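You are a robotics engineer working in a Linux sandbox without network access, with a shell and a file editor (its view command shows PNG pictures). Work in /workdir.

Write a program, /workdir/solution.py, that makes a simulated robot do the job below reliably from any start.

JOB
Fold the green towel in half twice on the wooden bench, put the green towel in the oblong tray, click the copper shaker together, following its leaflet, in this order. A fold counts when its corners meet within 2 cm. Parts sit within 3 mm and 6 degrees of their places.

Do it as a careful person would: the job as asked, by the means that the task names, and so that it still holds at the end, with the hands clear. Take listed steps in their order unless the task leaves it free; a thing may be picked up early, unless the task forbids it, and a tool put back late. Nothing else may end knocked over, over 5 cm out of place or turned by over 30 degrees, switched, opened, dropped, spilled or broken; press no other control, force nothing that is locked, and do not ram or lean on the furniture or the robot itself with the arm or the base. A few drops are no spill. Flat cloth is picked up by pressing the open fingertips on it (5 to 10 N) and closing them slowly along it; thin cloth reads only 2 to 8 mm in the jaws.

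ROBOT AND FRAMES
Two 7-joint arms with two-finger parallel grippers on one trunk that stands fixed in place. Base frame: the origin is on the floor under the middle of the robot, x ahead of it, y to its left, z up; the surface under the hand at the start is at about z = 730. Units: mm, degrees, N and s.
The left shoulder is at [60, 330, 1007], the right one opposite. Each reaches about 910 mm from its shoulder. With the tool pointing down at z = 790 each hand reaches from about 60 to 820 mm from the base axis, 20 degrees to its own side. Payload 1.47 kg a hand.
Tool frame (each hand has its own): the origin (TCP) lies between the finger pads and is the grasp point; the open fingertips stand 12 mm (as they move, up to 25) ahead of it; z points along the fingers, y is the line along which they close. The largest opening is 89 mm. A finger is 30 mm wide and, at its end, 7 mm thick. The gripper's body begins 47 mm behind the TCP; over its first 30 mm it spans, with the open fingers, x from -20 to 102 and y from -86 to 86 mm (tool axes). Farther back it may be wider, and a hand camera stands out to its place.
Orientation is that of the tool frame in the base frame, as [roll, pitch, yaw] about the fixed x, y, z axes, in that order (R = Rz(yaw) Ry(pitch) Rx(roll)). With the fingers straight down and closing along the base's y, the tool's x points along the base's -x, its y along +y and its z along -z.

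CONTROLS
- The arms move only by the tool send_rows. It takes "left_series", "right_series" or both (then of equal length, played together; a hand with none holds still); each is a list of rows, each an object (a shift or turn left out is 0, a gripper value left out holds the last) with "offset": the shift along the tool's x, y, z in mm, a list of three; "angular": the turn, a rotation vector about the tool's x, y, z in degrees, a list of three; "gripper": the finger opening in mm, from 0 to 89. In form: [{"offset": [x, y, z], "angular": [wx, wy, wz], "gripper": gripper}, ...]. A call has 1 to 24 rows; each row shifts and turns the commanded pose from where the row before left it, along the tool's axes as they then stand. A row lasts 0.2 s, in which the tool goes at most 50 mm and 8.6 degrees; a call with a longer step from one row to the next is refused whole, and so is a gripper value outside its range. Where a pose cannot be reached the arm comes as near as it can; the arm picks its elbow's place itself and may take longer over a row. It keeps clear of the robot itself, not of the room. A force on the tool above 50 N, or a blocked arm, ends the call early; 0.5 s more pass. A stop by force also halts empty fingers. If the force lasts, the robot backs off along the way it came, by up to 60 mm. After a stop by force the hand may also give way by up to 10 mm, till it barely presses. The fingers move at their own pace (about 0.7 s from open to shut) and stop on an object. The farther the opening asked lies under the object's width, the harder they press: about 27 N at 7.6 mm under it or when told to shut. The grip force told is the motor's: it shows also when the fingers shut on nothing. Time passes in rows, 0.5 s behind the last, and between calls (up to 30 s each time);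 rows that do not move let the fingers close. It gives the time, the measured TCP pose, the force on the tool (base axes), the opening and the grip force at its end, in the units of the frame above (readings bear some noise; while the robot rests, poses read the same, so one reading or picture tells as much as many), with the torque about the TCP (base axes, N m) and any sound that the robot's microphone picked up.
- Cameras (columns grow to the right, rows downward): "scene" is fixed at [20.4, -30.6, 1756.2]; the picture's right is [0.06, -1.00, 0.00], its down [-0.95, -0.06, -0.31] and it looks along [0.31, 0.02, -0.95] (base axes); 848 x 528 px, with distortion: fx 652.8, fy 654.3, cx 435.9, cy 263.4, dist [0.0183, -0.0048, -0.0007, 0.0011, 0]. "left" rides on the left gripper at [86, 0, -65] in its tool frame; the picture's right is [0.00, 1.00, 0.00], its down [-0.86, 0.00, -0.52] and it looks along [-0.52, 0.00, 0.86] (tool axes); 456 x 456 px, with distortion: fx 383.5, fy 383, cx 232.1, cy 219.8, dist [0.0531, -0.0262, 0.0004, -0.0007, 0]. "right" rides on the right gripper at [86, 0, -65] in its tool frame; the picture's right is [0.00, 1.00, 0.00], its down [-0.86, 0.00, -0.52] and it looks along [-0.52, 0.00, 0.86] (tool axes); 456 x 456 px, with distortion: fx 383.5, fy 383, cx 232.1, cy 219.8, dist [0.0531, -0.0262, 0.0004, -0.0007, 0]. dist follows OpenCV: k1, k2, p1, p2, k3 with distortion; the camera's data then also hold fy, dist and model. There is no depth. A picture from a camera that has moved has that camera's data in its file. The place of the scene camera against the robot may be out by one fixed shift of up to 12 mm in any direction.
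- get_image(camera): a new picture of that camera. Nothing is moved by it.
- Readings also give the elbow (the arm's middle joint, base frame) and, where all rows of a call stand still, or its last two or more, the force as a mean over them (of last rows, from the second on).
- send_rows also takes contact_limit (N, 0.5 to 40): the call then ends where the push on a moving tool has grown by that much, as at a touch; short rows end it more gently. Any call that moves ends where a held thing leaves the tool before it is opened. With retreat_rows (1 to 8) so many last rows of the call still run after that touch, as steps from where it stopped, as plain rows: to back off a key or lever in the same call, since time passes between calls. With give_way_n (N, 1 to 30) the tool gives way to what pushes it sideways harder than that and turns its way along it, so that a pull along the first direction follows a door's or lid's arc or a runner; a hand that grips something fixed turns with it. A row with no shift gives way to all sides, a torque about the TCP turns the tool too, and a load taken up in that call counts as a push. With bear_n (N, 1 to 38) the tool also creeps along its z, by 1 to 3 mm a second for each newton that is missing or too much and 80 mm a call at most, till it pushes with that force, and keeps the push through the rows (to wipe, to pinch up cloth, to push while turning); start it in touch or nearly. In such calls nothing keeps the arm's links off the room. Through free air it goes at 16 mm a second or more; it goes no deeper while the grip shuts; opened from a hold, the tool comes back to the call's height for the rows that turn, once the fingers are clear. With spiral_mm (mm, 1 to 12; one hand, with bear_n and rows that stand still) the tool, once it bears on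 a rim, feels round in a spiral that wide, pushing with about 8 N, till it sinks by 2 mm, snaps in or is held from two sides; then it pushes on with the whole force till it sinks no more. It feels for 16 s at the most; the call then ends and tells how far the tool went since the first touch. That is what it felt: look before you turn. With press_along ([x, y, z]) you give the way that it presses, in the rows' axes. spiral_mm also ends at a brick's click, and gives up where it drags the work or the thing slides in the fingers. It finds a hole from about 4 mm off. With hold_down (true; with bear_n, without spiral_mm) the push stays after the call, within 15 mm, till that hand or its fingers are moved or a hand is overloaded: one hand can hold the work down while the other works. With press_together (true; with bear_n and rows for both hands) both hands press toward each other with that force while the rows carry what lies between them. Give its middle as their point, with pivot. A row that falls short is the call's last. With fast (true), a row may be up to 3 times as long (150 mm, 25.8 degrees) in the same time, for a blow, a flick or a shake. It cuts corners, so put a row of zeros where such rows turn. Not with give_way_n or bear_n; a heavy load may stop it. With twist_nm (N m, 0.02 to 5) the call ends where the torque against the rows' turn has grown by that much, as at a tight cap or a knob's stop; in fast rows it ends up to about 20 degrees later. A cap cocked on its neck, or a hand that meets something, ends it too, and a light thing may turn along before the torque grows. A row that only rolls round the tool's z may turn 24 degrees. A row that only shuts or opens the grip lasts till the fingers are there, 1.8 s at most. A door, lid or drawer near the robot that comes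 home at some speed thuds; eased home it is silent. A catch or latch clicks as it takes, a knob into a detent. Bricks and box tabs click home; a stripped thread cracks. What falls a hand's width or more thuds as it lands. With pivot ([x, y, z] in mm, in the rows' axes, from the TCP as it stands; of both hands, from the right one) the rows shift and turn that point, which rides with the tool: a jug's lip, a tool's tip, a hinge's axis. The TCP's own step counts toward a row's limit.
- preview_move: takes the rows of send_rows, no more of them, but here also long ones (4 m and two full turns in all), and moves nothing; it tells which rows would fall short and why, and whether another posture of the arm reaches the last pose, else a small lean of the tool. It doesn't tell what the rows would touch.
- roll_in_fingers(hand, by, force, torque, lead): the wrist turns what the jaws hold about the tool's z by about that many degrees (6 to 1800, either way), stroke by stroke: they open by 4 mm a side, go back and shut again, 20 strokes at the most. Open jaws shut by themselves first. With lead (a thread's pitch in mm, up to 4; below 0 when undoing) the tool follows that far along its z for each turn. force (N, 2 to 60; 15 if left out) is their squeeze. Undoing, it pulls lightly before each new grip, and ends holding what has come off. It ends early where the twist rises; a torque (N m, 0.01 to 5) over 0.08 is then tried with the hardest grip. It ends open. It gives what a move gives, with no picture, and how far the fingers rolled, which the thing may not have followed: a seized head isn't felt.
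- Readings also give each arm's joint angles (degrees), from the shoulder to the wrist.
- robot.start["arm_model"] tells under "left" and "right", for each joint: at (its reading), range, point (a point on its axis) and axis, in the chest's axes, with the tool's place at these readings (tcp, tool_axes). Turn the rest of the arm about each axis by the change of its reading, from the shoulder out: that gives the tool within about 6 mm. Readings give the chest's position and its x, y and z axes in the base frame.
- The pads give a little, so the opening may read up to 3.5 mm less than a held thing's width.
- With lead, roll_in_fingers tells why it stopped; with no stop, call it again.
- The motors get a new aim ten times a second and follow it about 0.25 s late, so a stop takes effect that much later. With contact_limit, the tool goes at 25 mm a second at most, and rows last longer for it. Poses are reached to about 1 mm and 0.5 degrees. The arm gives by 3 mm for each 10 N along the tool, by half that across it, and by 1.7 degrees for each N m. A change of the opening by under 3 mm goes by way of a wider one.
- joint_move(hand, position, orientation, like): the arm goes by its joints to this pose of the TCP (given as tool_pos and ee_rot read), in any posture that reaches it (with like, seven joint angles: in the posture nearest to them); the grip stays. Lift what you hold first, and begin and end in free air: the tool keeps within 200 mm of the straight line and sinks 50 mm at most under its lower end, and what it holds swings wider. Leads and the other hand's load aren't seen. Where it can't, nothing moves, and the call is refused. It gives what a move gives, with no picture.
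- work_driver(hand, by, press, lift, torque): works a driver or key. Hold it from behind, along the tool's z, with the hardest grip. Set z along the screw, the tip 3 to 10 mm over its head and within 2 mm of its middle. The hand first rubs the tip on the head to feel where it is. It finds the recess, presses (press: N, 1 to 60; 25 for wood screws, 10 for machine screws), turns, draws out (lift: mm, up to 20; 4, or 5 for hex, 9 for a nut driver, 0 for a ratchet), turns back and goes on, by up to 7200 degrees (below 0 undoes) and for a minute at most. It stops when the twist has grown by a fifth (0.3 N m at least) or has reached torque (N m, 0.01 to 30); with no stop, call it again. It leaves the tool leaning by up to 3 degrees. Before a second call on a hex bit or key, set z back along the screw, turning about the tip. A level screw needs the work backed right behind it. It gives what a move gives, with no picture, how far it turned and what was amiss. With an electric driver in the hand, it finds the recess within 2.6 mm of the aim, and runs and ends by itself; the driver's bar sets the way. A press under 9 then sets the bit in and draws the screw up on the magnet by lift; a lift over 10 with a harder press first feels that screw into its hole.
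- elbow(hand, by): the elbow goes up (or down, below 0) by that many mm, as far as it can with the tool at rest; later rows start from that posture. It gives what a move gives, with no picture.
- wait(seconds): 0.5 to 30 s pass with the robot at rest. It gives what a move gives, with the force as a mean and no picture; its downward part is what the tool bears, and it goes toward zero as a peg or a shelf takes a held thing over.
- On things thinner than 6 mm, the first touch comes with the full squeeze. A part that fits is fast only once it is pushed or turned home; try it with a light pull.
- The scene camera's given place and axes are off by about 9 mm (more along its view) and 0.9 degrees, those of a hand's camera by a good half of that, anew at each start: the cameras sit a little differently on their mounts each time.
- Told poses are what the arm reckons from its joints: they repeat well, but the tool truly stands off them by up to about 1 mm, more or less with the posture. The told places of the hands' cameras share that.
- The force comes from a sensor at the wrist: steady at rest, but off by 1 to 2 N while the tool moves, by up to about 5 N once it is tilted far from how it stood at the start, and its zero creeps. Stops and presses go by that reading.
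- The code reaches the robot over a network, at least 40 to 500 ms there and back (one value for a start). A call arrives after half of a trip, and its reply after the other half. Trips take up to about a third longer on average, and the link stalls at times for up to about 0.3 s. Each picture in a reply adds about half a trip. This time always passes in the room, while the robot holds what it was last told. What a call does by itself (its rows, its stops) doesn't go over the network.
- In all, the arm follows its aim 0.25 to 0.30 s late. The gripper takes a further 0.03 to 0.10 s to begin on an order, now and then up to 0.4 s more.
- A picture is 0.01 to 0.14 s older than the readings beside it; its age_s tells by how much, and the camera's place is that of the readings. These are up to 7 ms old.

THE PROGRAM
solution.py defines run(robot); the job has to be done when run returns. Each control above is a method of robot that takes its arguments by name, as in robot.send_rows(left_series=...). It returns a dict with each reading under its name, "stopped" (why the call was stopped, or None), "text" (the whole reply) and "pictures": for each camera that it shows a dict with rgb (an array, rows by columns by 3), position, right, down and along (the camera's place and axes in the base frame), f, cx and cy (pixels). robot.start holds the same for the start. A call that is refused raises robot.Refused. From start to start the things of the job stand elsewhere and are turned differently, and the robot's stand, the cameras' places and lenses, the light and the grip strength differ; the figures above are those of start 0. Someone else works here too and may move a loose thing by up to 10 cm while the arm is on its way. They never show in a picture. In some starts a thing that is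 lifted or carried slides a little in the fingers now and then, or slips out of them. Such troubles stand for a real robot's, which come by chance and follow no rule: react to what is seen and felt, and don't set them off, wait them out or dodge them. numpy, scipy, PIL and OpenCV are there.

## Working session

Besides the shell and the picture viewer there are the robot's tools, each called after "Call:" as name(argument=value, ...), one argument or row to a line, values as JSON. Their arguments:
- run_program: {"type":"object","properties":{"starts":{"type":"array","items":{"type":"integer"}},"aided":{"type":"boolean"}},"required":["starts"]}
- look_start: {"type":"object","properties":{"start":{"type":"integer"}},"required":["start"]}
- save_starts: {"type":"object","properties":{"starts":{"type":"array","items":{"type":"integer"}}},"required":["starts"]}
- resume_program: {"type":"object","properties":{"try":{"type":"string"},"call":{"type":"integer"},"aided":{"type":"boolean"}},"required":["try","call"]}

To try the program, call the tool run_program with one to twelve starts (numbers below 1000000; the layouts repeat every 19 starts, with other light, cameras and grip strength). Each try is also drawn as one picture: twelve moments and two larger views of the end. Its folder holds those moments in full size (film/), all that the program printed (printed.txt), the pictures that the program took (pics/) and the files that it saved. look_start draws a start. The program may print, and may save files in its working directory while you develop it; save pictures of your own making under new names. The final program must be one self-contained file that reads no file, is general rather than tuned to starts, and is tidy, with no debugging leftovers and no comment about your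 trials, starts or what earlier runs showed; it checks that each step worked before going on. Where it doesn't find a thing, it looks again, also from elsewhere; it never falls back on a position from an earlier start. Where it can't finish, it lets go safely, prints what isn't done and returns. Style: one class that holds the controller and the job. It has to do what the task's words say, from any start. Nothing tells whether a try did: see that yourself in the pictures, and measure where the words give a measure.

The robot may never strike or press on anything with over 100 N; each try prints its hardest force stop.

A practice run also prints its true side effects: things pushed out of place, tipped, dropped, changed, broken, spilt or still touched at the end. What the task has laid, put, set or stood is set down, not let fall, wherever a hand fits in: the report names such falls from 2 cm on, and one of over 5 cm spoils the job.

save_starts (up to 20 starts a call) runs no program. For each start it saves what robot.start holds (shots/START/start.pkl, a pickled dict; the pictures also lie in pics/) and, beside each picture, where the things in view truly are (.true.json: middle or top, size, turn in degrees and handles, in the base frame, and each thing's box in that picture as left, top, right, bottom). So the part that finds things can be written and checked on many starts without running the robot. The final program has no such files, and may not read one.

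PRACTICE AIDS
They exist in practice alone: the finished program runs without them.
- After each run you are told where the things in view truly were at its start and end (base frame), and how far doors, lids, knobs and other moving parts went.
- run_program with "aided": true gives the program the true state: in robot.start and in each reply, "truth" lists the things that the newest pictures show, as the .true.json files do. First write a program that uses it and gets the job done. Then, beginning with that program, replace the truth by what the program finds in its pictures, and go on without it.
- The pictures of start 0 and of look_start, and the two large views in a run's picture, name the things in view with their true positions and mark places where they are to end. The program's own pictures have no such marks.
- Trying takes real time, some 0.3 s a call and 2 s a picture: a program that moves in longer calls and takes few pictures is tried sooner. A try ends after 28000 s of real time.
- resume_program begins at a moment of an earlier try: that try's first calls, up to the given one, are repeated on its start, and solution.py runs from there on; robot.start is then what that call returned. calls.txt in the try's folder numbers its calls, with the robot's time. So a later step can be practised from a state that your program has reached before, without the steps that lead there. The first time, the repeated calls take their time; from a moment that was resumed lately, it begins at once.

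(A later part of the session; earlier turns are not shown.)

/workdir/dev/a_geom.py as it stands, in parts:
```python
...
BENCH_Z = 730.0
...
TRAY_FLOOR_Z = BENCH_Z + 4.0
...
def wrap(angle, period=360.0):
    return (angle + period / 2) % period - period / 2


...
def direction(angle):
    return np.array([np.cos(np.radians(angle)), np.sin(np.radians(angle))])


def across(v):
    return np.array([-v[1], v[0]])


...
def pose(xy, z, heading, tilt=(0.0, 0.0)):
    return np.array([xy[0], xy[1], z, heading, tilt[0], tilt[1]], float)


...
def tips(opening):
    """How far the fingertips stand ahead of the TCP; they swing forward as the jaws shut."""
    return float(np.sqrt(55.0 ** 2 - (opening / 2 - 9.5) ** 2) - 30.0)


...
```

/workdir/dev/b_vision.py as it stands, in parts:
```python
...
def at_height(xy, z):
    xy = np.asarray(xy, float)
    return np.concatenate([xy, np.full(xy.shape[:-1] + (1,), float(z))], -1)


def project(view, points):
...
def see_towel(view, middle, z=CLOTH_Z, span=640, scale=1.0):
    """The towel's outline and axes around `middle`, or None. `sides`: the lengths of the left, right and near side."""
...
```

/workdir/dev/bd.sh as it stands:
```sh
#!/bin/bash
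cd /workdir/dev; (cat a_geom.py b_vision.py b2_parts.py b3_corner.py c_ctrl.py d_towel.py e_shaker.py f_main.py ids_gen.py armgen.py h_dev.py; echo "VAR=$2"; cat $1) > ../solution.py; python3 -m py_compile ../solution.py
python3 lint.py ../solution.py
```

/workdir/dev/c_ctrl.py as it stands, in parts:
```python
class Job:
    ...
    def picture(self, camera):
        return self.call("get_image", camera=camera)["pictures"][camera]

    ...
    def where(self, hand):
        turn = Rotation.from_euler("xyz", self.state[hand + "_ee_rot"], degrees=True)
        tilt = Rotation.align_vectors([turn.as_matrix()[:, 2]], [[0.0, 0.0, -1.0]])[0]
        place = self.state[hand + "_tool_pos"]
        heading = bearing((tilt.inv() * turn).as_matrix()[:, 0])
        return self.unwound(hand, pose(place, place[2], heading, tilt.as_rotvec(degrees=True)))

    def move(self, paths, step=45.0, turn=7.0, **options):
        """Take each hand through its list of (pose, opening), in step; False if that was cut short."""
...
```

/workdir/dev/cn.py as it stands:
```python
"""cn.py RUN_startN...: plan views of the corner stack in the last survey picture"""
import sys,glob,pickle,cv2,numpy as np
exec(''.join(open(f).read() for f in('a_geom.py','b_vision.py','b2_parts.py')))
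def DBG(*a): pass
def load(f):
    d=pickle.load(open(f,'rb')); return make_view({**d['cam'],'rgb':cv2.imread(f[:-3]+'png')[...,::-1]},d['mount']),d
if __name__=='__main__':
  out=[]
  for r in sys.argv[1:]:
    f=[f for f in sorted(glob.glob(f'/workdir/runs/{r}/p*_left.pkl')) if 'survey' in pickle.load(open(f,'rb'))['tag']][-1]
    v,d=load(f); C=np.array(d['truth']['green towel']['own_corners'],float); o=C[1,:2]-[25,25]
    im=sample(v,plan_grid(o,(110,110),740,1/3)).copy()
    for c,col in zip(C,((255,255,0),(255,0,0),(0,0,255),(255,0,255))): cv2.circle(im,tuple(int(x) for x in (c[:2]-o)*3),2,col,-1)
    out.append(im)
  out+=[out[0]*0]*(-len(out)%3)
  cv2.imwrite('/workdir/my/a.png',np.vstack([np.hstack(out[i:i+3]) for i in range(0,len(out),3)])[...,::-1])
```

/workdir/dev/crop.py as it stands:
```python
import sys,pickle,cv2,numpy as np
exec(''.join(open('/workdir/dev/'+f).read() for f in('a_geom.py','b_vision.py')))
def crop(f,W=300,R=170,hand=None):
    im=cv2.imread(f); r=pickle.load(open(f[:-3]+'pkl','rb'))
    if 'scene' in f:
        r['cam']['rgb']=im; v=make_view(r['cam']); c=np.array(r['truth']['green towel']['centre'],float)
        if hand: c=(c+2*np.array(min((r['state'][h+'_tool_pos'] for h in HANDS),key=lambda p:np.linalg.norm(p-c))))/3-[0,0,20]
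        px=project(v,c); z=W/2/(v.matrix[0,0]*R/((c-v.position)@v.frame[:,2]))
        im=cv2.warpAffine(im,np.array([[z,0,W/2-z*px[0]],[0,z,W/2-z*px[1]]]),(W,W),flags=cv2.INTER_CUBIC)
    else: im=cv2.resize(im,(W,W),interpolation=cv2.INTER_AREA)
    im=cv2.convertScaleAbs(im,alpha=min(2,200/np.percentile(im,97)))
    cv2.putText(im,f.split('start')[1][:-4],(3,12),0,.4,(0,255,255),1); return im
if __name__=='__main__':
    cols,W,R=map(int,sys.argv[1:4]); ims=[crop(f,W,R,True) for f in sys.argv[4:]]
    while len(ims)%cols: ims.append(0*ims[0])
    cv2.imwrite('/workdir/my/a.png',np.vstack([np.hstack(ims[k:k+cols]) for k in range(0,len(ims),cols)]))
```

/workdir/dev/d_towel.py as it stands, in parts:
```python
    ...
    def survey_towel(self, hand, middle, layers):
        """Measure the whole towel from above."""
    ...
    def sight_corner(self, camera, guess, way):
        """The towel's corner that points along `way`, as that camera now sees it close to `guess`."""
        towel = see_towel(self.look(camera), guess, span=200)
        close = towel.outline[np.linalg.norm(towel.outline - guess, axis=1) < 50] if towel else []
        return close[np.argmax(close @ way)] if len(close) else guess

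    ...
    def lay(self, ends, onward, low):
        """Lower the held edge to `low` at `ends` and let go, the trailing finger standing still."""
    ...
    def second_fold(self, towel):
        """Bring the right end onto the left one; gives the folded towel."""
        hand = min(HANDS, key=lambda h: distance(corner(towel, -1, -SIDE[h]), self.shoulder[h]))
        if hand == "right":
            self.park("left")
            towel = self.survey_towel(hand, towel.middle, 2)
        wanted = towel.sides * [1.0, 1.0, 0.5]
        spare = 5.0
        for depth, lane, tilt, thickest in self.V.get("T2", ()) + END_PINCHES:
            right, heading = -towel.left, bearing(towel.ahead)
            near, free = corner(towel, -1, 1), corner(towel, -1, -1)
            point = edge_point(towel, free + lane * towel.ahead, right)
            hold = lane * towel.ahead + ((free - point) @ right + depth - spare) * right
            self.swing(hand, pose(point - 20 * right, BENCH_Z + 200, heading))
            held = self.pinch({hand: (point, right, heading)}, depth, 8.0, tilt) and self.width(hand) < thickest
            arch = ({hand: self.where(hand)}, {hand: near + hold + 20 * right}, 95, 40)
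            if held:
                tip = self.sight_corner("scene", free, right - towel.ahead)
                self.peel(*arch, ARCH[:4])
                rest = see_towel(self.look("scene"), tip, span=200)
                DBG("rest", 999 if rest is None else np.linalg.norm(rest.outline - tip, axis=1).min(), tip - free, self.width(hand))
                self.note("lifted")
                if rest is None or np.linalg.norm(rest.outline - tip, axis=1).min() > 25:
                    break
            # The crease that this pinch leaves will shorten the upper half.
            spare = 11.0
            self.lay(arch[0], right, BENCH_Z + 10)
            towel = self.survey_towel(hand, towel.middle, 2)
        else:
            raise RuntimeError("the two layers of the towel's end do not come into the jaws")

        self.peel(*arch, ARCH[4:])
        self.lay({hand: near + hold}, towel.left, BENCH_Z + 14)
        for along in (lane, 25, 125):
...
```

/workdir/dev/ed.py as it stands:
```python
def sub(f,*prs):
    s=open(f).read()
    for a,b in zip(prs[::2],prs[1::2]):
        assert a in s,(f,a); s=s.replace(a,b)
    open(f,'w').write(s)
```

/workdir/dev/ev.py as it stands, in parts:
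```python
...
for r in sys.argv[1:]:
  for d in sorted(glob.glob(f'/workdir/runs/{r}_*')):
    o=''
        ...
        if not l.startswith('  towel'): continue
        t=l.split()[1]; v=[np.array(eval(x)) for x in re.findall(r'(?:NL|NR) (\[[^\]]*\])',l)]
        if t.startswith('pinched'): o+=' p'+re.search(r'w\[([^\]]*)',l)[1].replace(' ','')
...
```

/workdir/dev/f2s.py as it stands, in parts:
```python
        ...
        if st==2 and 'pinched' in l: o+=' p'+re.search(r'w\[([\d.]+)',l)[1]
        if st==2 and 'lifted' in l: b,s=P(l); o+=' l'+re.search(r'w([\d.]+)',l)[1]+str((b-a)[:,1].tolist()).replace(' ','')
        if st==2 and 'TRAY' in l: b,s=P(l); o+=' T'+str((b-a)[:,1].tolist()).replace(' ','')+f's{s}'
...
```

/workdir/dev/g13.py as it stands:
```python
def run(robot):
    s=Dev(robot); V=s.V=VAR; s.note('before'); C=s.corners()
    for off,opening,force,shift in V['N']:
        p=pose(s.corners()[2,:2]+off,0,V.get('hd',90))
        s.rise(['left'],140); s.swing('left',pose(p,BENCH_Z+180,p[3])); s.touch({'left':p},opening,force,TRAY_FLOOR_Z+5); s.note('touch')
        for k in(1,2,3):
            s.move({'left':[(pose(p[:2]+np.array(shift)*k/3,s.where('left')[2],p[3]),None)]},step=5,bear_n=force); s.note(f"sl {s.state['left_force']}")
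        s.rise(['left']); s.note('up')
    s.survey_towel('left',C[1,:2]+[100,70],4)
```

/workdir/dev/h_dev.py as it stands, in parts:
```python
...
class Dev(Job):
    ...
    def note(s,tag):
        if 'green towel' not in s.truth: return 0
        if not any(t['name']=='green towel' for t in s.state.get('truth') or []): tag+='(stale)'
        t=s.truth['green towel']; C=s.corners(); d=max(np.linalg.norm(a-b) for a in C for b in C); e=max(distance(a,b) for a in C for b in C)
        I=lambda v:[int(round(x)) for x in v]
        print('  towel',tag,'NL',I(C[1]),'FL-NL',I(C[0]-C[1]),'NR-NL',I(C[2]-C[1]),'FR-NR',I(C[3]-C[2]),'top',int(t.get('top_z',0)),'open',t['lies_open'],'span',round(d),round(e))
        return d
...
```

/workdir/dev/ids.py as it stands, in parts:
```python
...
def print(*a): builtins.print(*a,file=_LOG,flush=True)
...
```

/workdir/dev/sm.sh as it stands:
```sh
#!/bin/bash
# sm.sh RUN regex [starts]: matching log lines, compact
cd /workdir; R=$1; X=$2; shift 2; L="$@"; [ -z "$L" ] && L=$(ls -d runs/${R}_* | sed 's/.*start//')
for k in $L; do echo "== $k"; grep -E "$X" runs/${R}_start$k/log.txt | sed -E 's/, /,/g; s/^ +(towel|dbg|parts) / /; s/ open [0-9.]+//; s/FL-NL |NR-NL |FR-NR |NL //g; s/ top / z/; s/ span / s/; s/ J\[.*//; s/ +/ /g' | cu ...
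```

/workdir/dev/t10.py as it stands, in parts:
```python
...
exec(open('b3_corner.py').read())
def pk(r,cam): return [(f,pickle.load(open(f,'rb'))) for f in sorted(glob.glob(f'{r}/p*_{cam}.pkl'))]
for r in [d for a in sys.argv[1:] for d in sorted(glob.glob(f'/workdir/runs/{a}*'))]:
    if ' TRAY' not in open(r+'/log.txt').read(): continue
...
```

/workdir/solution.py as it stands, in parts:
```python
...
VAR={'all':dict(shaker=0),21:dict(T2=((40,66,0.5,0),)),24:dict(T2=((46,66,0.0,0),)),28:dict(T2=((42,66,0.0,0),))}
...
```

View /workdir/my/a.png

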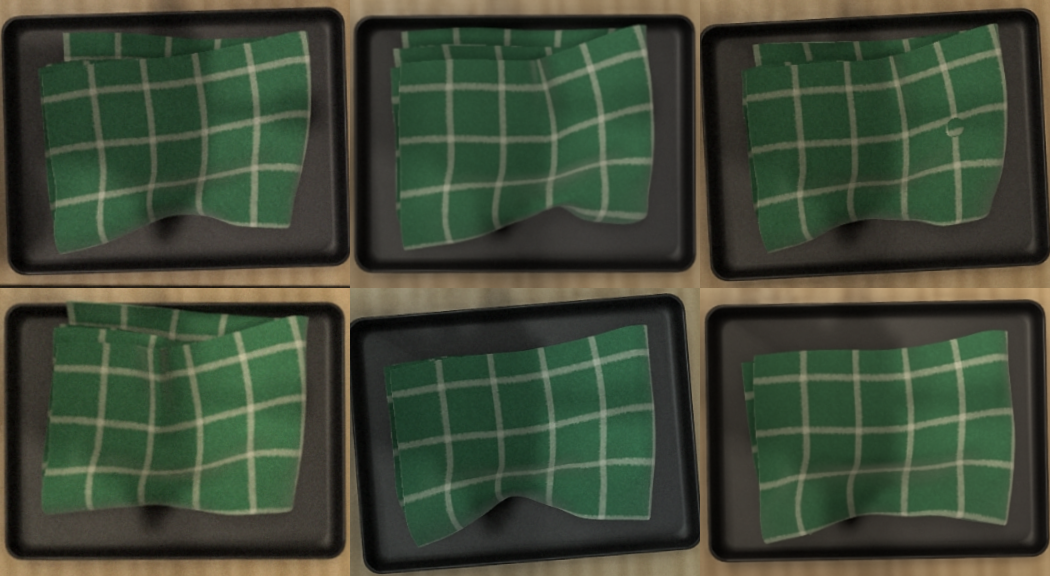

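```bash
cd /workdir/dev; for k in 27 28 29; do grep -m1 -B9 -A9 'towel over' ../runs/052_start$k/log.txt | grep -v '!! *$' | sed -E 's/ F\[[^|]*M\[[^]]*\]//g; s/, /,/g; s/ open.*//' | cut -c1-150 | grep -v '!!' | tail -n +2 | head -9; done; python3 crop.py 4 300 228 $(for k in 28 29; do grep 'sight_corner' ../runs/052_start$k/log.txt | head -2 | awk -v k=$k '{print "../runs/052_start" k "/" $3 ".png"}'; done); for k in 19 20 22 25 30; do echo -n "$k: $(grep -m1 -B3 'lifted w' ../runs/052_start$k/log.txt | grep '^#' | tail -1 | cut -d' ' -f1) "; done
```

```text
   dbg free 31.03
#38 [first_fold<do] joint_move t=81.6 r [659.4,-220.3,979.8] [88,0,0]
#39 [first_fold<do] joint_move t=84.9 l [667.8,89.3,980.6] [-91,0,0]
#40 [touch<pinch]  t=88.2 l [721.0,86.7,761.9] [-92,0,0] | r [712.7,-220.9,762.2] [88,0,0]
#41 [touch<pinch] B t=90.8 l [722.5,86.1,754.7] [-92,0,0] | r [714.2,-220.8,754.5] [88,0,0]
#42 [pinch<first_fold] B t=93.9 l [702.9,86.6,755.7] [-92,0,0] | r [693.7,-219.9,755.8] [88,0,-1]
  towel pinched w[2.8,2.8] NL [441,147,731] FL-NL [289,-15,6] NR-NL [-6,-423,0] FR-NR [282,16,6] top 745
#43 [peel<first_fold]  t=97.8 l [476.3,93.5,798.5] [-92,0,0] | r [472.1,-215.7,801.5] [89,0,1]
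  towel over NL [427,145,731] FL-NL [72,-1,50] NR-NL [-1,-423,0] FR-NR [66,19,53] top 791
   dbg free 10.25
#28 [first_fold<do] joint_move t=55.0 r [610.2,-66.9,980.1] [88,0,0]
#29 [first_fold<do] joint_move t=57.7 l [623.3,241.9,980.1] [-92,0,0]
#30 [touch<pinch]  t=60.9 l [677.8,238.0,762.8] [-93,0,0] | r [664.2,-69.2,762.7] [88,0,0]
#31 [touch<pinch] B t=63.3 l [678.9,237.8,754.7] [-93,0,0] | r [665.7,-68.9,754.7] [88,0,0]
#32 [pinch<first_fold] B t=66.4 l [659.1,238.8,755.9] [-93,0,0] | r [644.7,-68.0,755.9] [88,0,0]
  towel pinched w[2.9,3.2] NL [401,305,731] FL-NL [278,-19,12] NR-NL [-18,-422,0] FR-NR [283,5,10] top 746
#33 [peel<first_fold]  t=70.2 l [432.6,248.5,800.0] [-93,0,0] | r [426.7,-59.4,799.8] [88,0,0]
  towel over NL [385,305,731] FL-NL [67,-6,51] NR-NL [-18,-423,0] FR-NR [79,12,52] top 789
   dbg free 21.24
#65 [first_fold<do] joint_move t=135.1 r [551.7,-19.2,980.6] [92,0,0]
#66 [first_fold<do] joint_move t=137.3 l [545.3,256.1,980.0] [-88,0,0]
#67 [touch<pinch]  t=140.0 l [597.6,258.6,762.2] [-89,0,0] | r [604.4,-18.5,761.9] [92,0,0]
#68 [touch<pinch] B t=142.7 l [599.3,258.0,755.0] [-89,0,0] | r [605.4,-18.0,755.5] [91,0,0]
#69 [pinch<first_fold] B t=146.0 l [579.2,257.4,756.0] [-88,0,0] | r [586.1,-18.6,756.9] [92,0,-1]
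  towel pinched w[2.9,3.1] NL [321,310,731] FL-NL [286,-18,12] NR-NL [14,-422,0] FR-NR [279,56,6] top 746
#70 [peel<first_fold]  t=150.0 l [362.0,258.4,801.5] [-88,0,0] | r [374.7,-49.4,800.6] [92,0,1]
  towel over NL [321,310,731] FL-NL [59,-1,45] NR-NL [7,-422,0] FR-NR [74,23,49] top 790
19: #88 20: #99 22: #104 25: #98 30: #88 
```

View /workdir/my/a.png

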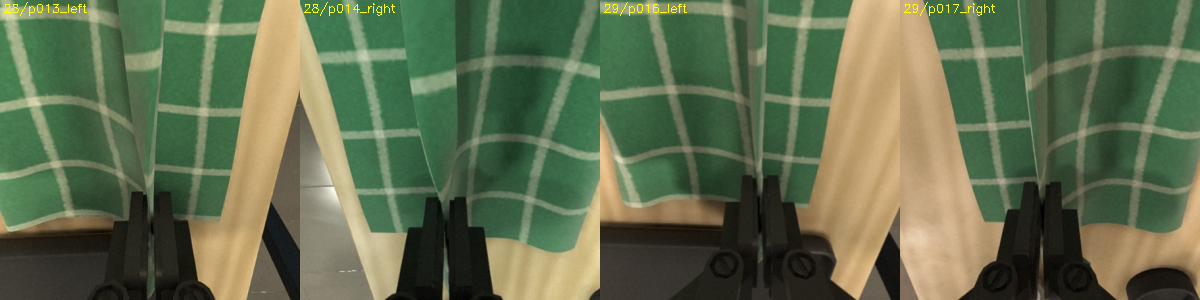

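```bash
cd /workdir/dev; for k in 28 29; do grep -m1 -A8 'towel over' ../runs/052_start$k/log.txt | grep -v '!! *$' | sed -E 's/ J\[[^|]*M\[[^]]*\]//g; s/, /,/g; s/ open.*//' | cut -c1-190 | grep -v 'PIC\|towel' | head -2; done
cat > t11.py <<'E'
from cn import *
for r in [d for a in sys.argv[1:] for d in sorted(glob.glob(f'/workdir/runs/{a}*'))]:
    o=r[-2:]
    for cam,i,way in(('left',1,(-1,1)),('right',2,(-1,-1))):
        v,d=load([f for f in sorted(glob.glob(f'{r}/p*_{cam}.pkl')) if 'sight_corner' in pickle.load(open(f,'rb'))['tag']][0])
        g=np.array(d['truth']['green towel']['own_corners'][i][:2]); t=see_towel(v,g,span=200); c=t.outline[np.linalg.norm(t.outline-g,axis=1)<50]
        o+=f" {(c[np.argmax(c@np.array(way))]-g).astype(int).tolist()} px{project(v,at_height(g,731)).astype(int).tolist()}".replace(', ',',')
    print(o)
E
python3 t11.py 052; W=75 ./sm.sh 052 'towel down' | awk '/^==/{k=$2;n=0;next} n++==0{printf "%s %s %s | ",k,$3,$5}'
```

```text
#36 [lay<first_fold]  t=72.8 l [414.4,249.2,763.0] [-93,0,0] F[0.3,-7.6,0.1] w2.9 g5.7 | r [424.3,-103.6,763.1] [88,0,0] F[-0.1,8.0,0.1] w2.9 g7.4
#37 [lay<first_fold]  t=75.4 l [390.8,258.5,822.0] [-92,0,0] F[0.0,0.2,0.0] w43.5 g0.0 | r [402.4,-111.3,821.7] [87,0,0] F[0.7,0.2,0.1] w43.5 g0.1
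#73 [lay<first_fold]  t=152.8 l [354.7,256.8,761.9] [-88,0,0] F[-0.1,-2.8,0.4] w2.9 g6.1 | r [366.8,-50.7,762.6] [92,0,0] F[-0.7,3.3,0.1] w2.9 g9.3
#74 [lay<first_fold]  t=155.7 l [334.3,258.3,822.0] [-88,0,0] F[0.4,0.7,0.4] w43.6 g0.1 | r [344.2,-54.3,821.0] [91,0,0] F[-0.2,-0.2,-0.3] w44.4 g0.1
19 [-1,-1] px[315,327] [1,0] px[101,325]
20 [-1,-1] px[331,328] [1,0] px[136,323]
21 [1,-1] px[339,317] [0,0] px[120,332]
22 [0,-2] px[340,332] [0,1] px[118,323]
23 [-1,-1] px[326,332] [-1,0] px[126,331]
24 [1,0] px[328,308] [1,2] px[120,327]
25 [-1,-2] px[323,315] [1,2] px[125,331]
26 [0,-5] px[342,327] [1,0] px[110,319]
27 [-1,-3] px[332,317] [0,1] px[155,337]
28 [-1,1] px[331,329] [22,-36] px[107,351]
29 [0,0] px[314,313] [-1,1] px[130,336]
30 [0,-2] px[320,325] [2,2] px[100,334]
19 [37,0,14] [50,9,15] | 20 [47,-1,13] [58,15,11] | 21 [48,-4,6] [44,6,17] | 22 [50,-3,7] [54,10,16] | 23 [36,1,13] [50,12,16] | 24 [44,-1,13] [53,13,13] | 25 [30,1,13] [53,10,16] | 26 [27,-2,13] [57,6,12] | 27 [47,-1,13] [48,-2,12] | 28 [19,-2,3] [69,-4,19] | 29 [42,2,2] [54,14,10] | 30 [54,-3,16] [51,17,10] | 
```

```bash
cd /workdir/dev
python3 - <<'E'
from ed import sub
sub('d_towel.py','np.linalg.norm(towel.outline - guess, axis=1) < 50]','np.linalg.norm((towel.outline - guess) * [1, 3], axis=1) < 50]')
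E
cat > g10.py <<'E'
def run(robot):
    s=Dev(robot); s.V=VAR
    if 'tray' not in s.truth: s.picture('scene')
    t=s.truth.get('tray') or s.truth['oblong tray']; a=direction(wrap(t['yaw']+90,180)); tray=SimpleNamespace(middle=np.array((t.get('top') or t['centre'])[:2],float),ahead=a,left=across(a))
    a=s.where('left'); P=VAR['P']; Y=a[3]+VAR.get('yaw',0)
    s.move({'left':[(pose(a[:2]+30*tray.left,BENCH_Z+P[0][1]+tips(0),Y),0.0)]},step=10)
    for y,h in P:
        s.move({'left':[(pose(tray.middle+y*tray.left,BENCH_Z+h+tips(0),Y),0.0)]},step=VAR.get('step',10)); s.note(f"{y} {h}")
    end=tray.middle+VAR['end']*tray.left
    if 'yaw' in VAR: s.move({'left':[(pose(end-10*tray.left,BENCH_Z+40+tips(0),a[3]),0.0)]},step=10)
    s.lay({'left':end},tray.left,TRAY_FLOOR_Z+9)
    s.survey_towel('left',end-30*tray.left,4)
E
./bd.sh g10.py "dict(end=24,P=[(-115,95),(-60,95),(-5,95)])"
```

```text
(no output)
```

Call:
resume_program(
  try="052_start22",
  call=104,
  aided=true,
)

```text
start 22: the program ran to its end; ended at 280 s after 10 calls; force stops 0; side effects: none; picture: runs/053_start22/film.png
truly, at the start (base frame, mm): green towel middle [616.0, -54.0, 731.0], its own corners [[773.0, 161.0, 731.0], [473.0, 163.0, 731.0], [466.0, -259.0, 731.0], [765.0, -261.0, 732.0]], 100% lying open; wooden bench top [699.0, -351.0, 730.0], turned 90.0 degrees; tray top [644.0, 276.0, 734.0], turned -91.0 degrees; shaker boot middle [609.0, -368.0, 739.0], turned -37.0 degrees; shaker tin middle [680.0, -458.0, 774.0], turned 104.0 degrees; strainer middle [471.0, -418.0, 737.0], turned 136.0 degrees; shaker dome middle [703.0, -371.0, 751.0], turned 80.0 degrees; shaker cap middle [550.0, -462.0, 739.0], turned 114.0 degrees; blue box inner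 wall middle [578.0, -551.0, 731.0], turned to 0.0 degrees (shut 90.0, open 0.0); blue box right front ear middle [463.0, -604.0, 731.0], turned to -0.0 degrees (shut 90.0, open 0.0); blue box wall top middle [578.0, -578.0, 731.0], turned to -0.0 degrees (shut 90.0, open 0.0); blue box front wall middle [578.0, -605.0, 731.0], turned to -0.0 degrees (shut 90.0, open 0.0); blue box left front ear middle [694.0, -604.0, 731.0], turned to -0.0 degrees (shut 90.0, open 0.0); brandy middle [762.0, -529.0, 739.0], turned -90.0 degrees; oblong tray middle [644.0, 276.0, 740.0], turned -91.0 degrees; blue box middle [578.0, -716.0, 731.0], turned -180.0 degrees
truly, at the end (base frame, mm): green towel middle [646.0, 294.0, 746.0], its own corners [[542.0, 263.0, 735.0], [557.0, 227.0, 735.0], [537.0, 256.0, 739.0], [538.0, 266.0, 737.0]], 22% lying open; wooden bench top [699.0, -351.0, 730.0], turned 90.0 degrees; tray top [644.0, 279.0, 734.0], turned -92.0 degrees; shaker boot middle [609.0, -368.0, 739.0], turned -37.0 degrees; shaker tin middle [680.0, -458.0, 774.0], turned 104.0 degrees; strainer middle [471.0, -418.0, 737.0], turned 136.0 degrees; shaker dome middle [703.0, -371.0, 751.0], turned 80.0 degrees; shaker cap middle [550.0, -462.0, 739.0], turned 114.0 degrees; oblong tray middle [644.0, 279.0, 740.0], turned -92.0 degrees; ring handle middle [555.0, 480.0, 760.0], turned 90.0 degrees; green shot cup middle [640.0, 480.0, 758.0], turned 90.0 degrees; yellow shot cup middle [720.0, 480.0, 758.0], turned 90.0 degrees; blue shot cup middle [640.0, 555.0, 758.0], turned 90.0 degrees; red shot cup middle [720.0, 555.0, 758.0], turned 90.0 degrees; blue box right front ear middle [463.0, -604.0, 731.0], turned to -0.0 degrees (shut 90.0, open 0.0); blue box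 inner wall middle [578.0, -551.0, 731.0], turned to 0.0 degrees (shut 90.0, open 0.0)
truly, parts that move: blue box inner wall turns from 90 (shut) to 0 (open) degrees: 0 at the start, 0 to 0 on the way, 0 at the end; blue box right front ear turns from 90 (shut) to 0 (open) degrees: -0 at the start, -0 to -0 on the way, -0 at the end; blue box wall top turns from 90 (shut) to 0 (open) degrees: -0 at the start, -0 to -0 on the way, -0 at the end; blue box front wall turns from 90 (shut) to 0 (open) degrees: -0 at the start, -0 to -0 on the way, -0 at the end; blue box left front ear turns from 90 (shut) to 0 (open) degrees: -0 at the start, -0 to -0 on the way, -0 at the end
```

Call:
resume_program(
  try="052_start30",
  call=88,
  aided=true,
)

```text
start 30: the program ran to its end; ended at 217 s after 12 calls; force stops 0; side effects: none; picture: runs/054_start30/film.png
truly, at the start (base frame, mm): green towel middle [455.0, 79.0, 731.0], its own corners [[613.0, 294.0, 731.0], [312.0, 297.0, 731.0], [304.0, -126.0, 731.0], [604.0, -129.0, 732.0]], 100% lying open; wooden bench top [549.0, -201.0, 730.0], turned 90.0 degrees; tray top [468.0, 415.0, 734.0], turned -89.0 degrees; shaker boot middle [399.0, -235.0, 739.0], turned 20.0 degrees; shaker tin middle [576.0, -190.0, 774.0], turned -179.0 degrees; strainer middle [301.0, -185.0, 737.0], turned -153.0 degrees; shaker dome middle [519.0, -306.0, 751.0], turned 52.0 degrees; shaker cap middle [339.0, -308.0, 739.0], turned 168.0 degrees; blue box inner wall middle [428.0, -401.0, 731.0], turned to 0.0 degrees (shut 90.0, open 0.0); blue box wall top middle [428.0, -428.0, 731.0], turned to -0.0 degrees (shut 90.0, open 0.0); blue box front wall middle [428.0, -455.0, 731.0], turned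 to -0.0 degrees (shut 90.0, open 0.0); brandy middle [612.0, -380.0, 739.0], turned -90.0 degrees; blue box left front ear middle [544.0, -454.0, 731.0], turned to -0.0 degrees (shut 90.0, open 0.0); curacao middle [612.0, -485.0, 739.0], turned -90.0 degrees; oblong tray middle [468.0, 415.0, 740.0], turned -89.0 degrees; blue box middle [428.0, -566.0, 731.0], turned -180.0 degrees
truly, at the end (base frame, mm): green towel middle [476.0, 356.0, 743.0], its own corners [[484.0, 178.0, 737.0], [489.0, 181.0, 731.0], [401.0, 352.0, 748.0], [397.0, 345.0, 735.0]], 34% lying open; wooden bench top [549.0, -201.0, 730.0], turned 90.0 degrees; tray top [468.0, 421.0, 734.0], turned -90.0 degrees; shaker boot middle [399.0, -235.0, 739.0], turned 20.0 degrees; shaker tin middle [576.0, -190.0, 774.0], turned -179.0 degrees; strainer middle [301.0, -185.0, 737.0], turned -153.0 degrees; shaker dome middle [519.0, -306.0, 751.0], turned 52.0 degrees; shaker cap middle [339.0, -308.0, 739.0], turned 168.0 degrees; blue box right front ear middle [313.0, -454.0, 731.0], turned to -0.0 degrees (shut 90.0, open 0.0); oblong tray middle [468.0, 421.0, 740.0], turned -90.0 degrees; blue box right side middle [313.0, -566.0, 731.0], turned to 0.0 degrees (shut 90.0, open 0.0); blue box front wall middle [428.0, -455.0, 731.0], turned to -0.0 degrees (shut 90.0, open 0.0); blue box wall top middle [428.0, -428.0, 731.0], turned to -0.0 degrees (shut 90.0, open 0.0); blue box inner wall middle [428.0, -401.0, 731.0], turned to 0.0 degrees (shut 90.0, open 0.0); blue box middle [428.0, -566.0, 731.0], turned -180.0 degrees; blue box right back ear middle [313.0, -676.0, 731.0], turned to 0.0 degrees (shut 90.0, open 0.0)
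truly, parts that move: blue box inner wall turns from 90 (shut) to 0 (open) degrees: 0 at the start, 0 to 0 on the way, 0 at the end; blue box wall top turns from 90 (shut) to 0 (open) degrees: -0 at the start, -0 to -0 on the way, -0 at the end; blue box front wall turns from 90 (shut) to 0 (open) degrees: -0 at the start, -0 to -0 on the way, -0 at the end; blue box left front ear turns from 90 (shut) to 0 (open) degrees: -0 at the start, -0 to -0 on the way, -0 at the end; blue box left side turns from 90 (shut) to 0 (open) degrees: 0 at the start, 0 to 0 on the way, 0 at the end; blue box right side turns from 90 (shut) to 0 (open) degrees: 0 at the start, 0 to 0 on the way, 0 at the end; blue box right back ear turns from 90 (shut) to 0 (open) degrees: 0 at the start, 0 to 0 on the way, 0 at the end; blue box back wall turns from 90 (shut) to 0 (open) degrees: -0 at the start, -0 to -0 on the way, -0 at the end
```

Call:
resume_program(
  try="052_start20",
  call=99,
  aided=true,
)

```text
start 20: the program ran to its end; ended at 221 s after 11 calls; force stops 0; side effects: none; picture: runs/055_start20/film.png
truly, at the start (base frame, mm): green towel middle [537.0, 39.0, 731.0], its own corners [[690.0, 255.0, 731.0], [390.0, 253.0, 731.0], [390.0, -170.0, 731.0], [690.0, -166.0, 732.0]], 100% lying open; wooden bench top [649.0, -251.0, 730.0], turned 90.0 degrees; shaker boot middle [499.0, -354.0, 739.0], turned -81.0 degrees; shaker tin middle [654.0, -279.0, 774.0], turned 81.0 degrees; strainer middle [495.0, -266.0, 737.0], turned -4.0 degrees; shaker dome middle [405.0, -267.0, 751.0], turned -80.0 degrees; shaker cap middle [381.0, -362.0, 739.0], turned -176.0 degrees; blue box right front ear middle [413.0, -504.0, 731.0], turned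 to -0.0 degrees (shut 90.0, open 0.0); blue box inner wall middle [528.0, -451.0, 731.0], turned to 0.0 degrees (shut 90.0, open 0.0); blue box wall top middle [528.0, -478.0, 731.0], turned to -0.0 degrees (shut 90.0, open 0.0); blue box front wall middle [528.0, -505.0, 731.0], turned to -0.0 degrees (shut 90.0, open 0.0); blue box right side middle [413.0, -616.0, 731.0], turned to 0.0 degrees (shut 90.0, open 0.0); blue box left front ear middle [644.0, -504.0, 731.0], turned to -0.0 degrees (shut 90.0, open 0.0); blue box middle [528.0, -616.0, 731.0], turned -180.0 degrees; oblong tray middle [541.0, 354.0, 740.0], turned -89.0 degrees; brandy middle [712.0, -429.0, 739.0], turned -90.0 degrees
truly, at the end (base frame, mm): green towel middle [541.0, 365.0, 744.0], its own corners [[436.0, 310.0, 739.0], [443.0, 295.0, 735.0], [444.0, 318.0, 742.0], [436.0, 325.0, 738.0]], 23% lying open; wooden bench top [649.0, -251.0, 730.0], turned 90.0 degrees; tray top [541.0, 354.0, 734.0], turned -90.0 degrees; shaker boot middle [499.0, -354.0, 739.0], turned -81.0 degrees; shaker tin middle [654.0, -279.0, 774.0], turned 81.0 degrees; strainer middle [495.0, -266.0, 737.0], turned -4.0 degrees; shaker dome middle [405.0, -267.0, 751.0], turned -80.0 degrees; shaker cap middle [381.0, -362.0, 739.0], turned -176.0 degrees; oblong tray middle [541.0, 354.0, 740.0], turned -90.0 degrees; green shot cup middle [590.0, 580.0, 758.0], turned 90.0 degrees; blue box right front ear middle [413.0, -504.0, 731.0], turned to -0.0 degrees (shut 90.0, open 0.0); yellow shot cup middle [670.0, 580.0, 758.0], turned 90.0 degrees; blue box right side middle [413.0, -616.0, 731.0], turned to 0.0 degrees (shut 90.0, open 0.0); blue shot cup middle [590.0, 655.0, 758.0], turned 90.0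 degrees; blue box wall top middle [528.0, -478.0, 731.0], turned to -0.0 degrees (shut 90.0, open 0.0); blue box inner wall middle [528.0, -451.0, 731.0], turned to 0.0 degrees (shut 90.0, open 0.0)
truly, parts that move: blue box right front ear turns from 90 (shut) to 0 (open) degrees: -0 at the start, -0 to -0 on the way, -0 at the end; blue box inner wall turns from 90 (shut) to 0 (open) degrees: 0 at the start, 0 to 0 on the way, 0 at the end; blue box wall top turns from 90 (shut) to 0 (open) degrees: -0 at the start, -0 to -0 on the way, -0 at the end; blue box front wall turns from 90 (shut) to 0 (open) degrees: -0 at the start, -0 to -0 on the way, -0 at the end; blue box right side turns from 90 (shut) to 0 (open) degrees: 0 at the start, 0 to 0 on the way, 0 at the end; blue box left front ear turns from 90 (shut) to 0 (open) degrees: -0 at the start, -0 to -0 on the way, -0 at the end; blue box right back ear turns from 90 (shut) to 0 (open) degrees: 0 at the start, 0 to 0 on the way, 0 at the end
```

```bash
cd /workdir/dev; for r in 053 054 055; do ./sm.sh $r '^  towel' | grep -v down; done
```

```text
== 22
 -115 95 [551,144,731] [-9,25,1] [-7,11,15] [-5,15,-9] z858 s29 29
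 -60 95 [558,153,731] [-18,26,19] [-17,33,25] [-5,-4,-5] z859 s45 37
 -5 95 [557,227,735] [-15,37,1] [-14,36,12] [-4,5,-7] z858 s45 45
 opened [557,227,735] [-15,36,0] [-20,29,4] [1,10,-2] z780 s43 43
== 30
 -115 95 [445,99,731] [-6,-1,6] [-33,133,10] [0,-7,-4] z861 s137 137
 -60 95 [474,134,731] [-5,-2,6] [-67,157,10] [-1,-12,-1] z861 s171 171
 -5 95 [488,179,731] [-5,-2,6] [-89,177,6] [-2,-10,-2] z862 s198 198
 opened [489,181,731] [-5,-3,6] [-88,171,17] [-4,-7,-13] z777 s193 193
== 20
 -115 95 [443,205,731] [-4,7,0] [4,12,6] [-9,9,1] z864 s23 22
 -60 95 [444,230,731] [-5,5,13] [3,13,20] [-9,6,0] z865 s28 20
 -5 95 [443,295,735] [-5,12,1] [3,20,8] [-9,7,0] z864 s29 28
 opened [443,295,735] [-7,15,4] [1,23,7] [-8,7,-4] z784 s31 31
```

```bash
cd /workdir/dev
cat > t12.py <<'E'
import re,sys,glob,numpy as np
exec(open('a_geom.py').read())
for r in sys.argv[1:]:
  for d in sorted(glob.glob(f'/workdir/runs/{r}_*')):
    L=open(d+'/log.txt').read().split('\n'); i=next((i for i,l in enumerate(L) if '[pinch<lay_in_tray]' in l),None)
    if i is None: continue
    def G(l): v=[eval(x) for x in re.findall(r'\[[-\d., ]+\]',l)]; w=float(re.search(r' w([\d.]+)',l)[1]); return v,w
    def P(l): v=[np.array(eval(x)) for x in re.findall(r'(?:NL|NR) (\[[^\]]*\])',l)]; return np.array([v[1],v[2]+v[3],v[2]]),v[0]
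    a,w=G([l for l in L[:i] if l.startswith('#')][-1]); b,w2=G(L[i])
    pre,n0=P([l for l in L[:i] if 'towel slid' in l][-1]); _,n1=P(next(l for l in L[i:] if 'towel pinched' in l)); post,_=P(next(l for l in L[i:] if 'towel TRAY' in l)); lw=re.search(r'w([\d.]+)',next(l for l in L[i:] if 'lifted w' in l))[1]
    print(d[14:].replace('start',''),'tip',round(a[0][2]-tips(w)-730,1),'T',a[1][1:],'F',a[2][1:],'M',a[4][0],'| tip',round(b[0][2]-tips(w2)-730,1),'F',b[2][1:],'w',w2,lw,'push',(n1-n0)[1],'pre',pre[:,1].tolist(),'creep',(post-pre)[:,1].tolist())
E
python3 t12.py 052 035 | sed 's/, /,/g'
```

```text
052_19 tip 1.3 T [-2,0] F [1.9,10.5] M 0.2 | tip 2.6 F [2.5,11.0] w 11.6 11.1 push -6 pre [-6,-2,-1] creep [14,17,18]
052_20 tip 1.4 T [-2,0] F [1.5,8.8] M 0.04 | tip 3.3 F [2.6,10.2] w 6.5 4.4 push -14 pre [-2,6,4] creep [17,24,23]
052_21 tip 1.3 T [-2,0] F [0.7,10.1] M 0.05 | tip 2.7 F [2.1,8.8] w 12.7 12.7 push -10 pre [-6,-8,-4] creep [6,8,5]
052_22 tip 1.5 T [-2,0] F [2.2,10.0] M 0.09 | tip 2.8 F [3.0,10.8] w 8.0 6.4 push 4 pre [-3,-1,3] creep [29,30,32]
052_23 tip 1.6 T [-2,0] F [1.2,11.3] M 0.2 | tip 2.9 F [1.9,10.4] w 7.3 6.8 push -3 pre [-6,-2,1] creep [5,4,3]
052_24 tip 1.5 T [-2,0] F [0.7,9.0] M 0.05 | tip 3.7 F [2.1,9.5] w 7.6 4.4 push -2 pre [-3,-7,-10] creep [5,8,8]
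052_25 tip 1.6 T [-2,0] F [0.3,9.5] M -0.04 | tip 3.0 F [2.6,9.9] w 13.0 11.9 push -1 pre [-8,2,-1] creep [7,17,23]
052_26 tip 1.7 T [-2,0] F [0.4,9.9] M 0.06 | tip 3.3 F [1.9,9.9] w 9.5 8.0 push 3 pre [-9,-9,-11] creep [9,11,8]
052_27 tip 1.3 T [-2,0] F [1.7,9.5] M 0.07 | tip 2.5 F [2.1,9.4] w 10.5 9.6 push -1 pre [-5,-1,5] creep [9,7,6]
052_28 tip 1.6 T [-2,-1] F [1.5,10.5] M 0.03 | tip 3.2 F [2.5,9.1] w 6.1 4.8 push 1 pre [-22,19,-8] creep [14,23,15]
052_29 tip 1.6 T [-2,0] F [1.0,9.3] M -0.01 | tip 3.3 F [2.9,9.9] w 8.4 7.2 push 4 pre [-25,-21,-25] creep [8,7,9]
052_30 tip 1.5 T [-2,0] F [1.5,10.2] M 0.1 | tip 3.0 F [1.8,8.8] w 9.2 8.5 push -7 pre [3,5,8] creep [11,12,21]
035_0 tip 1.5 T [-2,0] F [1.2,9.8] M 0.01 | tip 3.1 F [2.7,10.4] w 8.0 7.2 push 4 pre [-13,-8,-2] creep [9,11,11]
035_12 tip 1.5 T [-2,0] F [0.9,9.6] M 0.1 | tip 3.3 F [2.4,9.9] w 9.2 7.1 push -1 pre [-6,-3,-2] creep [5,4,9]
035_13 tip 1.9 T [-2,0] F [2.0,9.1] M 0.08 | tip 3.5 F [2.9,10.6] w 10.5 10.0 push -8 pre [-4,2,2] creep [9,19,23]
035_16 tip 1.7 T [-2,0] F [1.0,10.5] M 0.1 | tip 3.4 F [2.4,10.2] w 8.3 5.1 push 2 pre [-4,-14,-14] creep [4,9,11]
035_3 tip 0.9 T [-2,0] F [1.7,10.1] M 0.15 | tip 1.3 F [2.4,10.9] w 11.2 6.8 push 1 pre [-10,-11,-6] creep [10,9,7]
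035_5 tip 1.5 T [-2,0] F [0.4,10.2] M 0.11 | tip 3.0 F [1.4,9.2] w 10.5 9.9 push -3 pre [-7,-8,-7] creep [11,16,15]
035_7 tip 1.6 T [-2,0] F [0.8,10.7] M 0.1 | tip 4.2 F [1.7,10.4] w 9.2 6.4 push -2 pre [-4,0,6] creep [5,4,3]
```

```bash
cd /workdir/dev
cat > t13.py <<'E'
import re,sys,glob,numpy as np
R=[]
for r in sys.argv[1:]:
  for d in sorted(glob.glob(f'/workdir/runs/{r}_*')):
    L=open(d+'/log.txt').read().split('\n'); i=next((i for i,l in enumerate(L) if 'towel FOLD2' in l),None)
    if i is None: continue
    v=[np.array(eval(x)) for x in re.findall(r'(?:NL|NR) (\[[^\]]*\])',L[i])]; FL,NR,FR=v[1],v[2],v[2]+v[3]
    s=[float(x) for x in re.findall(r'[\d.]+',next(l for l in L[i:] if 'dbg sides' in l))]; n=sum('[pinch<second_fold]' in l for l in L)
    if int(L[i].split()[-2])<26: R.append([n,(NR+FR-FL)[0]/2,s[0]-s[1],(s[0]+s[1])/2,FL[0],FR[0],NR[0],FR[1],NR[1],int(L[i].split()[-2])])
R=np.array(R); np.set_printoptions(precision=2,suppress=True,linewidth=150); A=R[R[:,0]==1]
print('n rel skew side FLx FRx NRx FRy NRy span'); print(len(A),A.mean(0),A.std(0)); print(np.corrcoef(A[:,1:].T)[0],np.polyfit(A[:,2],A[:,1],1)); print(R[R[:,0]>1])
E
python3 t13.py 031 032 035 052; python3 t13.py 052 | sed -n 2p
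```

```text
n rel skew side FLx FRx NRx FRy NRy span
27 [  1.     0.83  -0.73 147.28  -6.74  -4.3   -0.78   4.85  -0.41  12.11] [0.   3.8  2.38 1.25 3.67 5.25 5.31 4.27 4.02 2.1 ]
[ 1.   -0.28  0.03  0.48  0.84  0.93  0.58  0.59 -0.03] [-0.45  0.51]
[[  3.    -8.5   -1.47 147.23  -8.   -13.   -12.    -2.   -15.    21.  ]
 [  2.   -12.     0.79 146.62  -4.   -14.   -14.    -6.   -17.    23.  ]
 [  2.    -3.    -0.92 148.63  -6.    -8.    -4.    16.     7.    18.  ]
 [  2.    -7.5   -0.11 147.06  -3.    -7.   -11.    10.    -4.    15.  ]]
8 [  1.     2.88  -0.41 147.02  -4.25   0.     1.5    7.38   2.    11.12] [0.   3.33 2.31 1.49 3.63 4.33 5.63 1.73 2.24 1.54]
```

```bash
cd /workdir/dev; python3 - <<'E'
from ed import sub
sub('d_towel.py','''        spare = 5.0
''','''        # The upper half is laid a little toward the robot: the lower half's fold must stand out to be gripped later.
        back, spare = 7.0, 3.0
''','hold = lane * towel.ahead + ((free','hold = (lane - back) * towel.ahead + ((free','''will shorten the upper half.
            spare = 11.0''','''will shorten the upper half and bend it toward the robot.
            back, spare = 0.0, 11.0''')
E
./bd.sh g13.py "dict(N=[((52,28),10.,4.,(8,-33))])"; grep -m1 -B5 'dbg short' ../runs/052_start22/log.txt | grep '^#' | cut -c1-50
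```

```text
#114 PIC p024_left view_from_above<find_tray
```

Call:
resume_program(
  try="052_start22",
  call=114,
  aided=true,
)

```text
start 22: the program ran to its end; ended at 297 s after 10 calls; force stops 0; side effects: none; picture: runs/056_start22/film.png
truly, at the start (base frame, mm): green towel middle [616.0, -54.0, 731.0], its own corners [[773.0, 161.0, 731.0], [473.0, 163.0, 731.0], [466.0, -259.0, 731.0], [765.0, -261.0, 732.0]], 100% lying open; wooden bench top [699.0, -351.0, 730.0], turned 90.0 degrees; tray top [644.0, 276.0, 734.0], turned -91.0 degrees; shaker boot middle [609.0, -368.0, 739.0], turned -37.0 degrees; shaker tin middle [680.0, -458.0, 774.0], turned 104.0 degrees; strainer middle [471.0, -418.0, 737.0], turned 136.0 degrees; shaker dome middle [703.0, -371.0, 751.0], turned 80.0 degrees; shaker cap middle [550.0, -462.0, 739.0], turned 114.0 degrees; blue box inner wall middle [578.0, -551.0, 731.0], turned to 0.0 degrees (shut 90.0, open 0.0); blue box right front ear middle [463.0, -604.0, 731.0], turned to -0.0 degrees (shut 90.0, open 0.0); blue box wall top middle [578.0, -578.0, 731.0], turned to -0.0 degrees (shut 90.0, open 0.0); blue box front wall middle [578.0, -605.0, 731.0], turned to -0.0 degrees (shut 90.0, open 0.0); blue box left front ear middle [694.0, -604.0, 731.0], turned to -0.0 degrees (shut 90.0, open 0.0); brandy middle [762.0, -529.0, 739.0], turned -90.0 degrees; oblong tray middle [644.0, 276.0, 740.0], turned -91.0 degrees; blue box middle [578.0, -716.0, 731.0], turned -180.0 degrees
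truly, at the end (base frame, mm): green towel middle [647.0, 260.0, 741.0], its own corners [[546.0, 193.0, 736.0], [555.0, 190.0, 735.0], [549.0, 189.0, 741.0], [542.0, 189.0, 738.0]], 25% lying open; wooden bench top [699.0, -351.0, 730.0], turned 90.0 degrees; tray top [644.0, 278.0, 734.0], turned -92.0 degrees; shaker boot middle [609.0, -368.0, 739.0], turned -37.0 degrees; shaker tin middle [680.0, -458.0, 774.0], turned 104.0 degrees; strainer middle [471.0, -418.0, 737.0], turned 136.0 degrees; shaker dome middle [703.0, -371.0, 751.0], turned 80.0 degrees; shaker cap middle [550.0, -462.0, 739.0], turned 114.0 degrees; oblong tray middle [644.0, 278.0, 740.0], turned -92.0 degrees; green shot cup middle [640.0, 480.0, 758.0], turned 90.0 degrees; ring handle middle [555.0, 480.0, 760.0], turned 90.0 degrees; yellow shot cup middle [720.0, 480.0, 758.0], turned 90.0 degrees; blue shot cup middle [640.0, 555.0, 758.0], turned 90.0 degrees; blue box right front ear middle [463.0, -604.0, 731.0], turned to -0.0 degrees (shut 90.0, open 0.0); red shot cup middle [720.0, 555.0, 758.0], turned 90.0 degrees; blue box inner wall middle [578.0, -551.0, 731.0], turned to 0.0 degrees (shut 90.0, open 0.0)
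truly, parts that move: blue box inner wall turns from 90 (shut) to 0 (open) degrees: 0 at the start, 0 to 0 on the way, 0 at the end; blue box right front ear turns from 90 (shut) to 0 (open) degrees: -0 at the start, -0 to -0 on the way, -0 at the end; blue box wall top turns from 90 (shut) to 0 (open) degrees: -0 at the start, -0 to -0 on the way, -0 at the end; blue box front wall turns from 90 (shut) to 0 (open) degrees: -0 at the start, -0 to -0 on the way, -0 at the end; blue box left front ear turns from 90 (shut) to 0 (open) degrees: -0 at the start, -0 to -0 on the way, -0 at the end; blue box right side turns from 90 (shut) to 0 (open) degrees: 0 at the start, 0 to 0 on the way, 0 at the end
```

```bash
cd /workdir/dev; ./sm.sh 056 '^  towel|dbg|tray err'
```

```text
== 22
 before [554,192,735] [-14,26,0] [-15,35,8] [-5,-6,-7] z770 s39 38
 touch [554,192,735] [-14,26,1] [-15,35,8] [-4,-6,-6] z770 s39 38
 sl [-1.3,2.4,3.6] [554,192,735] [-12,20,3] [-13,25,7] [-5,-3,-3] z770 s29 28
 sl [-0.7,2.5,4.0] [554,191,735] [-9,8,2] [-9,12,9] [-6,-2,-5] z772 s18 18
 sl [-0.5,2.4,3.9] [555,190,735] [-9,3,2] [-7,1,9] [-6,0,-6] z773 s13 13
 up [555,190,735] [-9,3,1] [-6,-1,6] [-7,0,-3] z772 s13 13
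```

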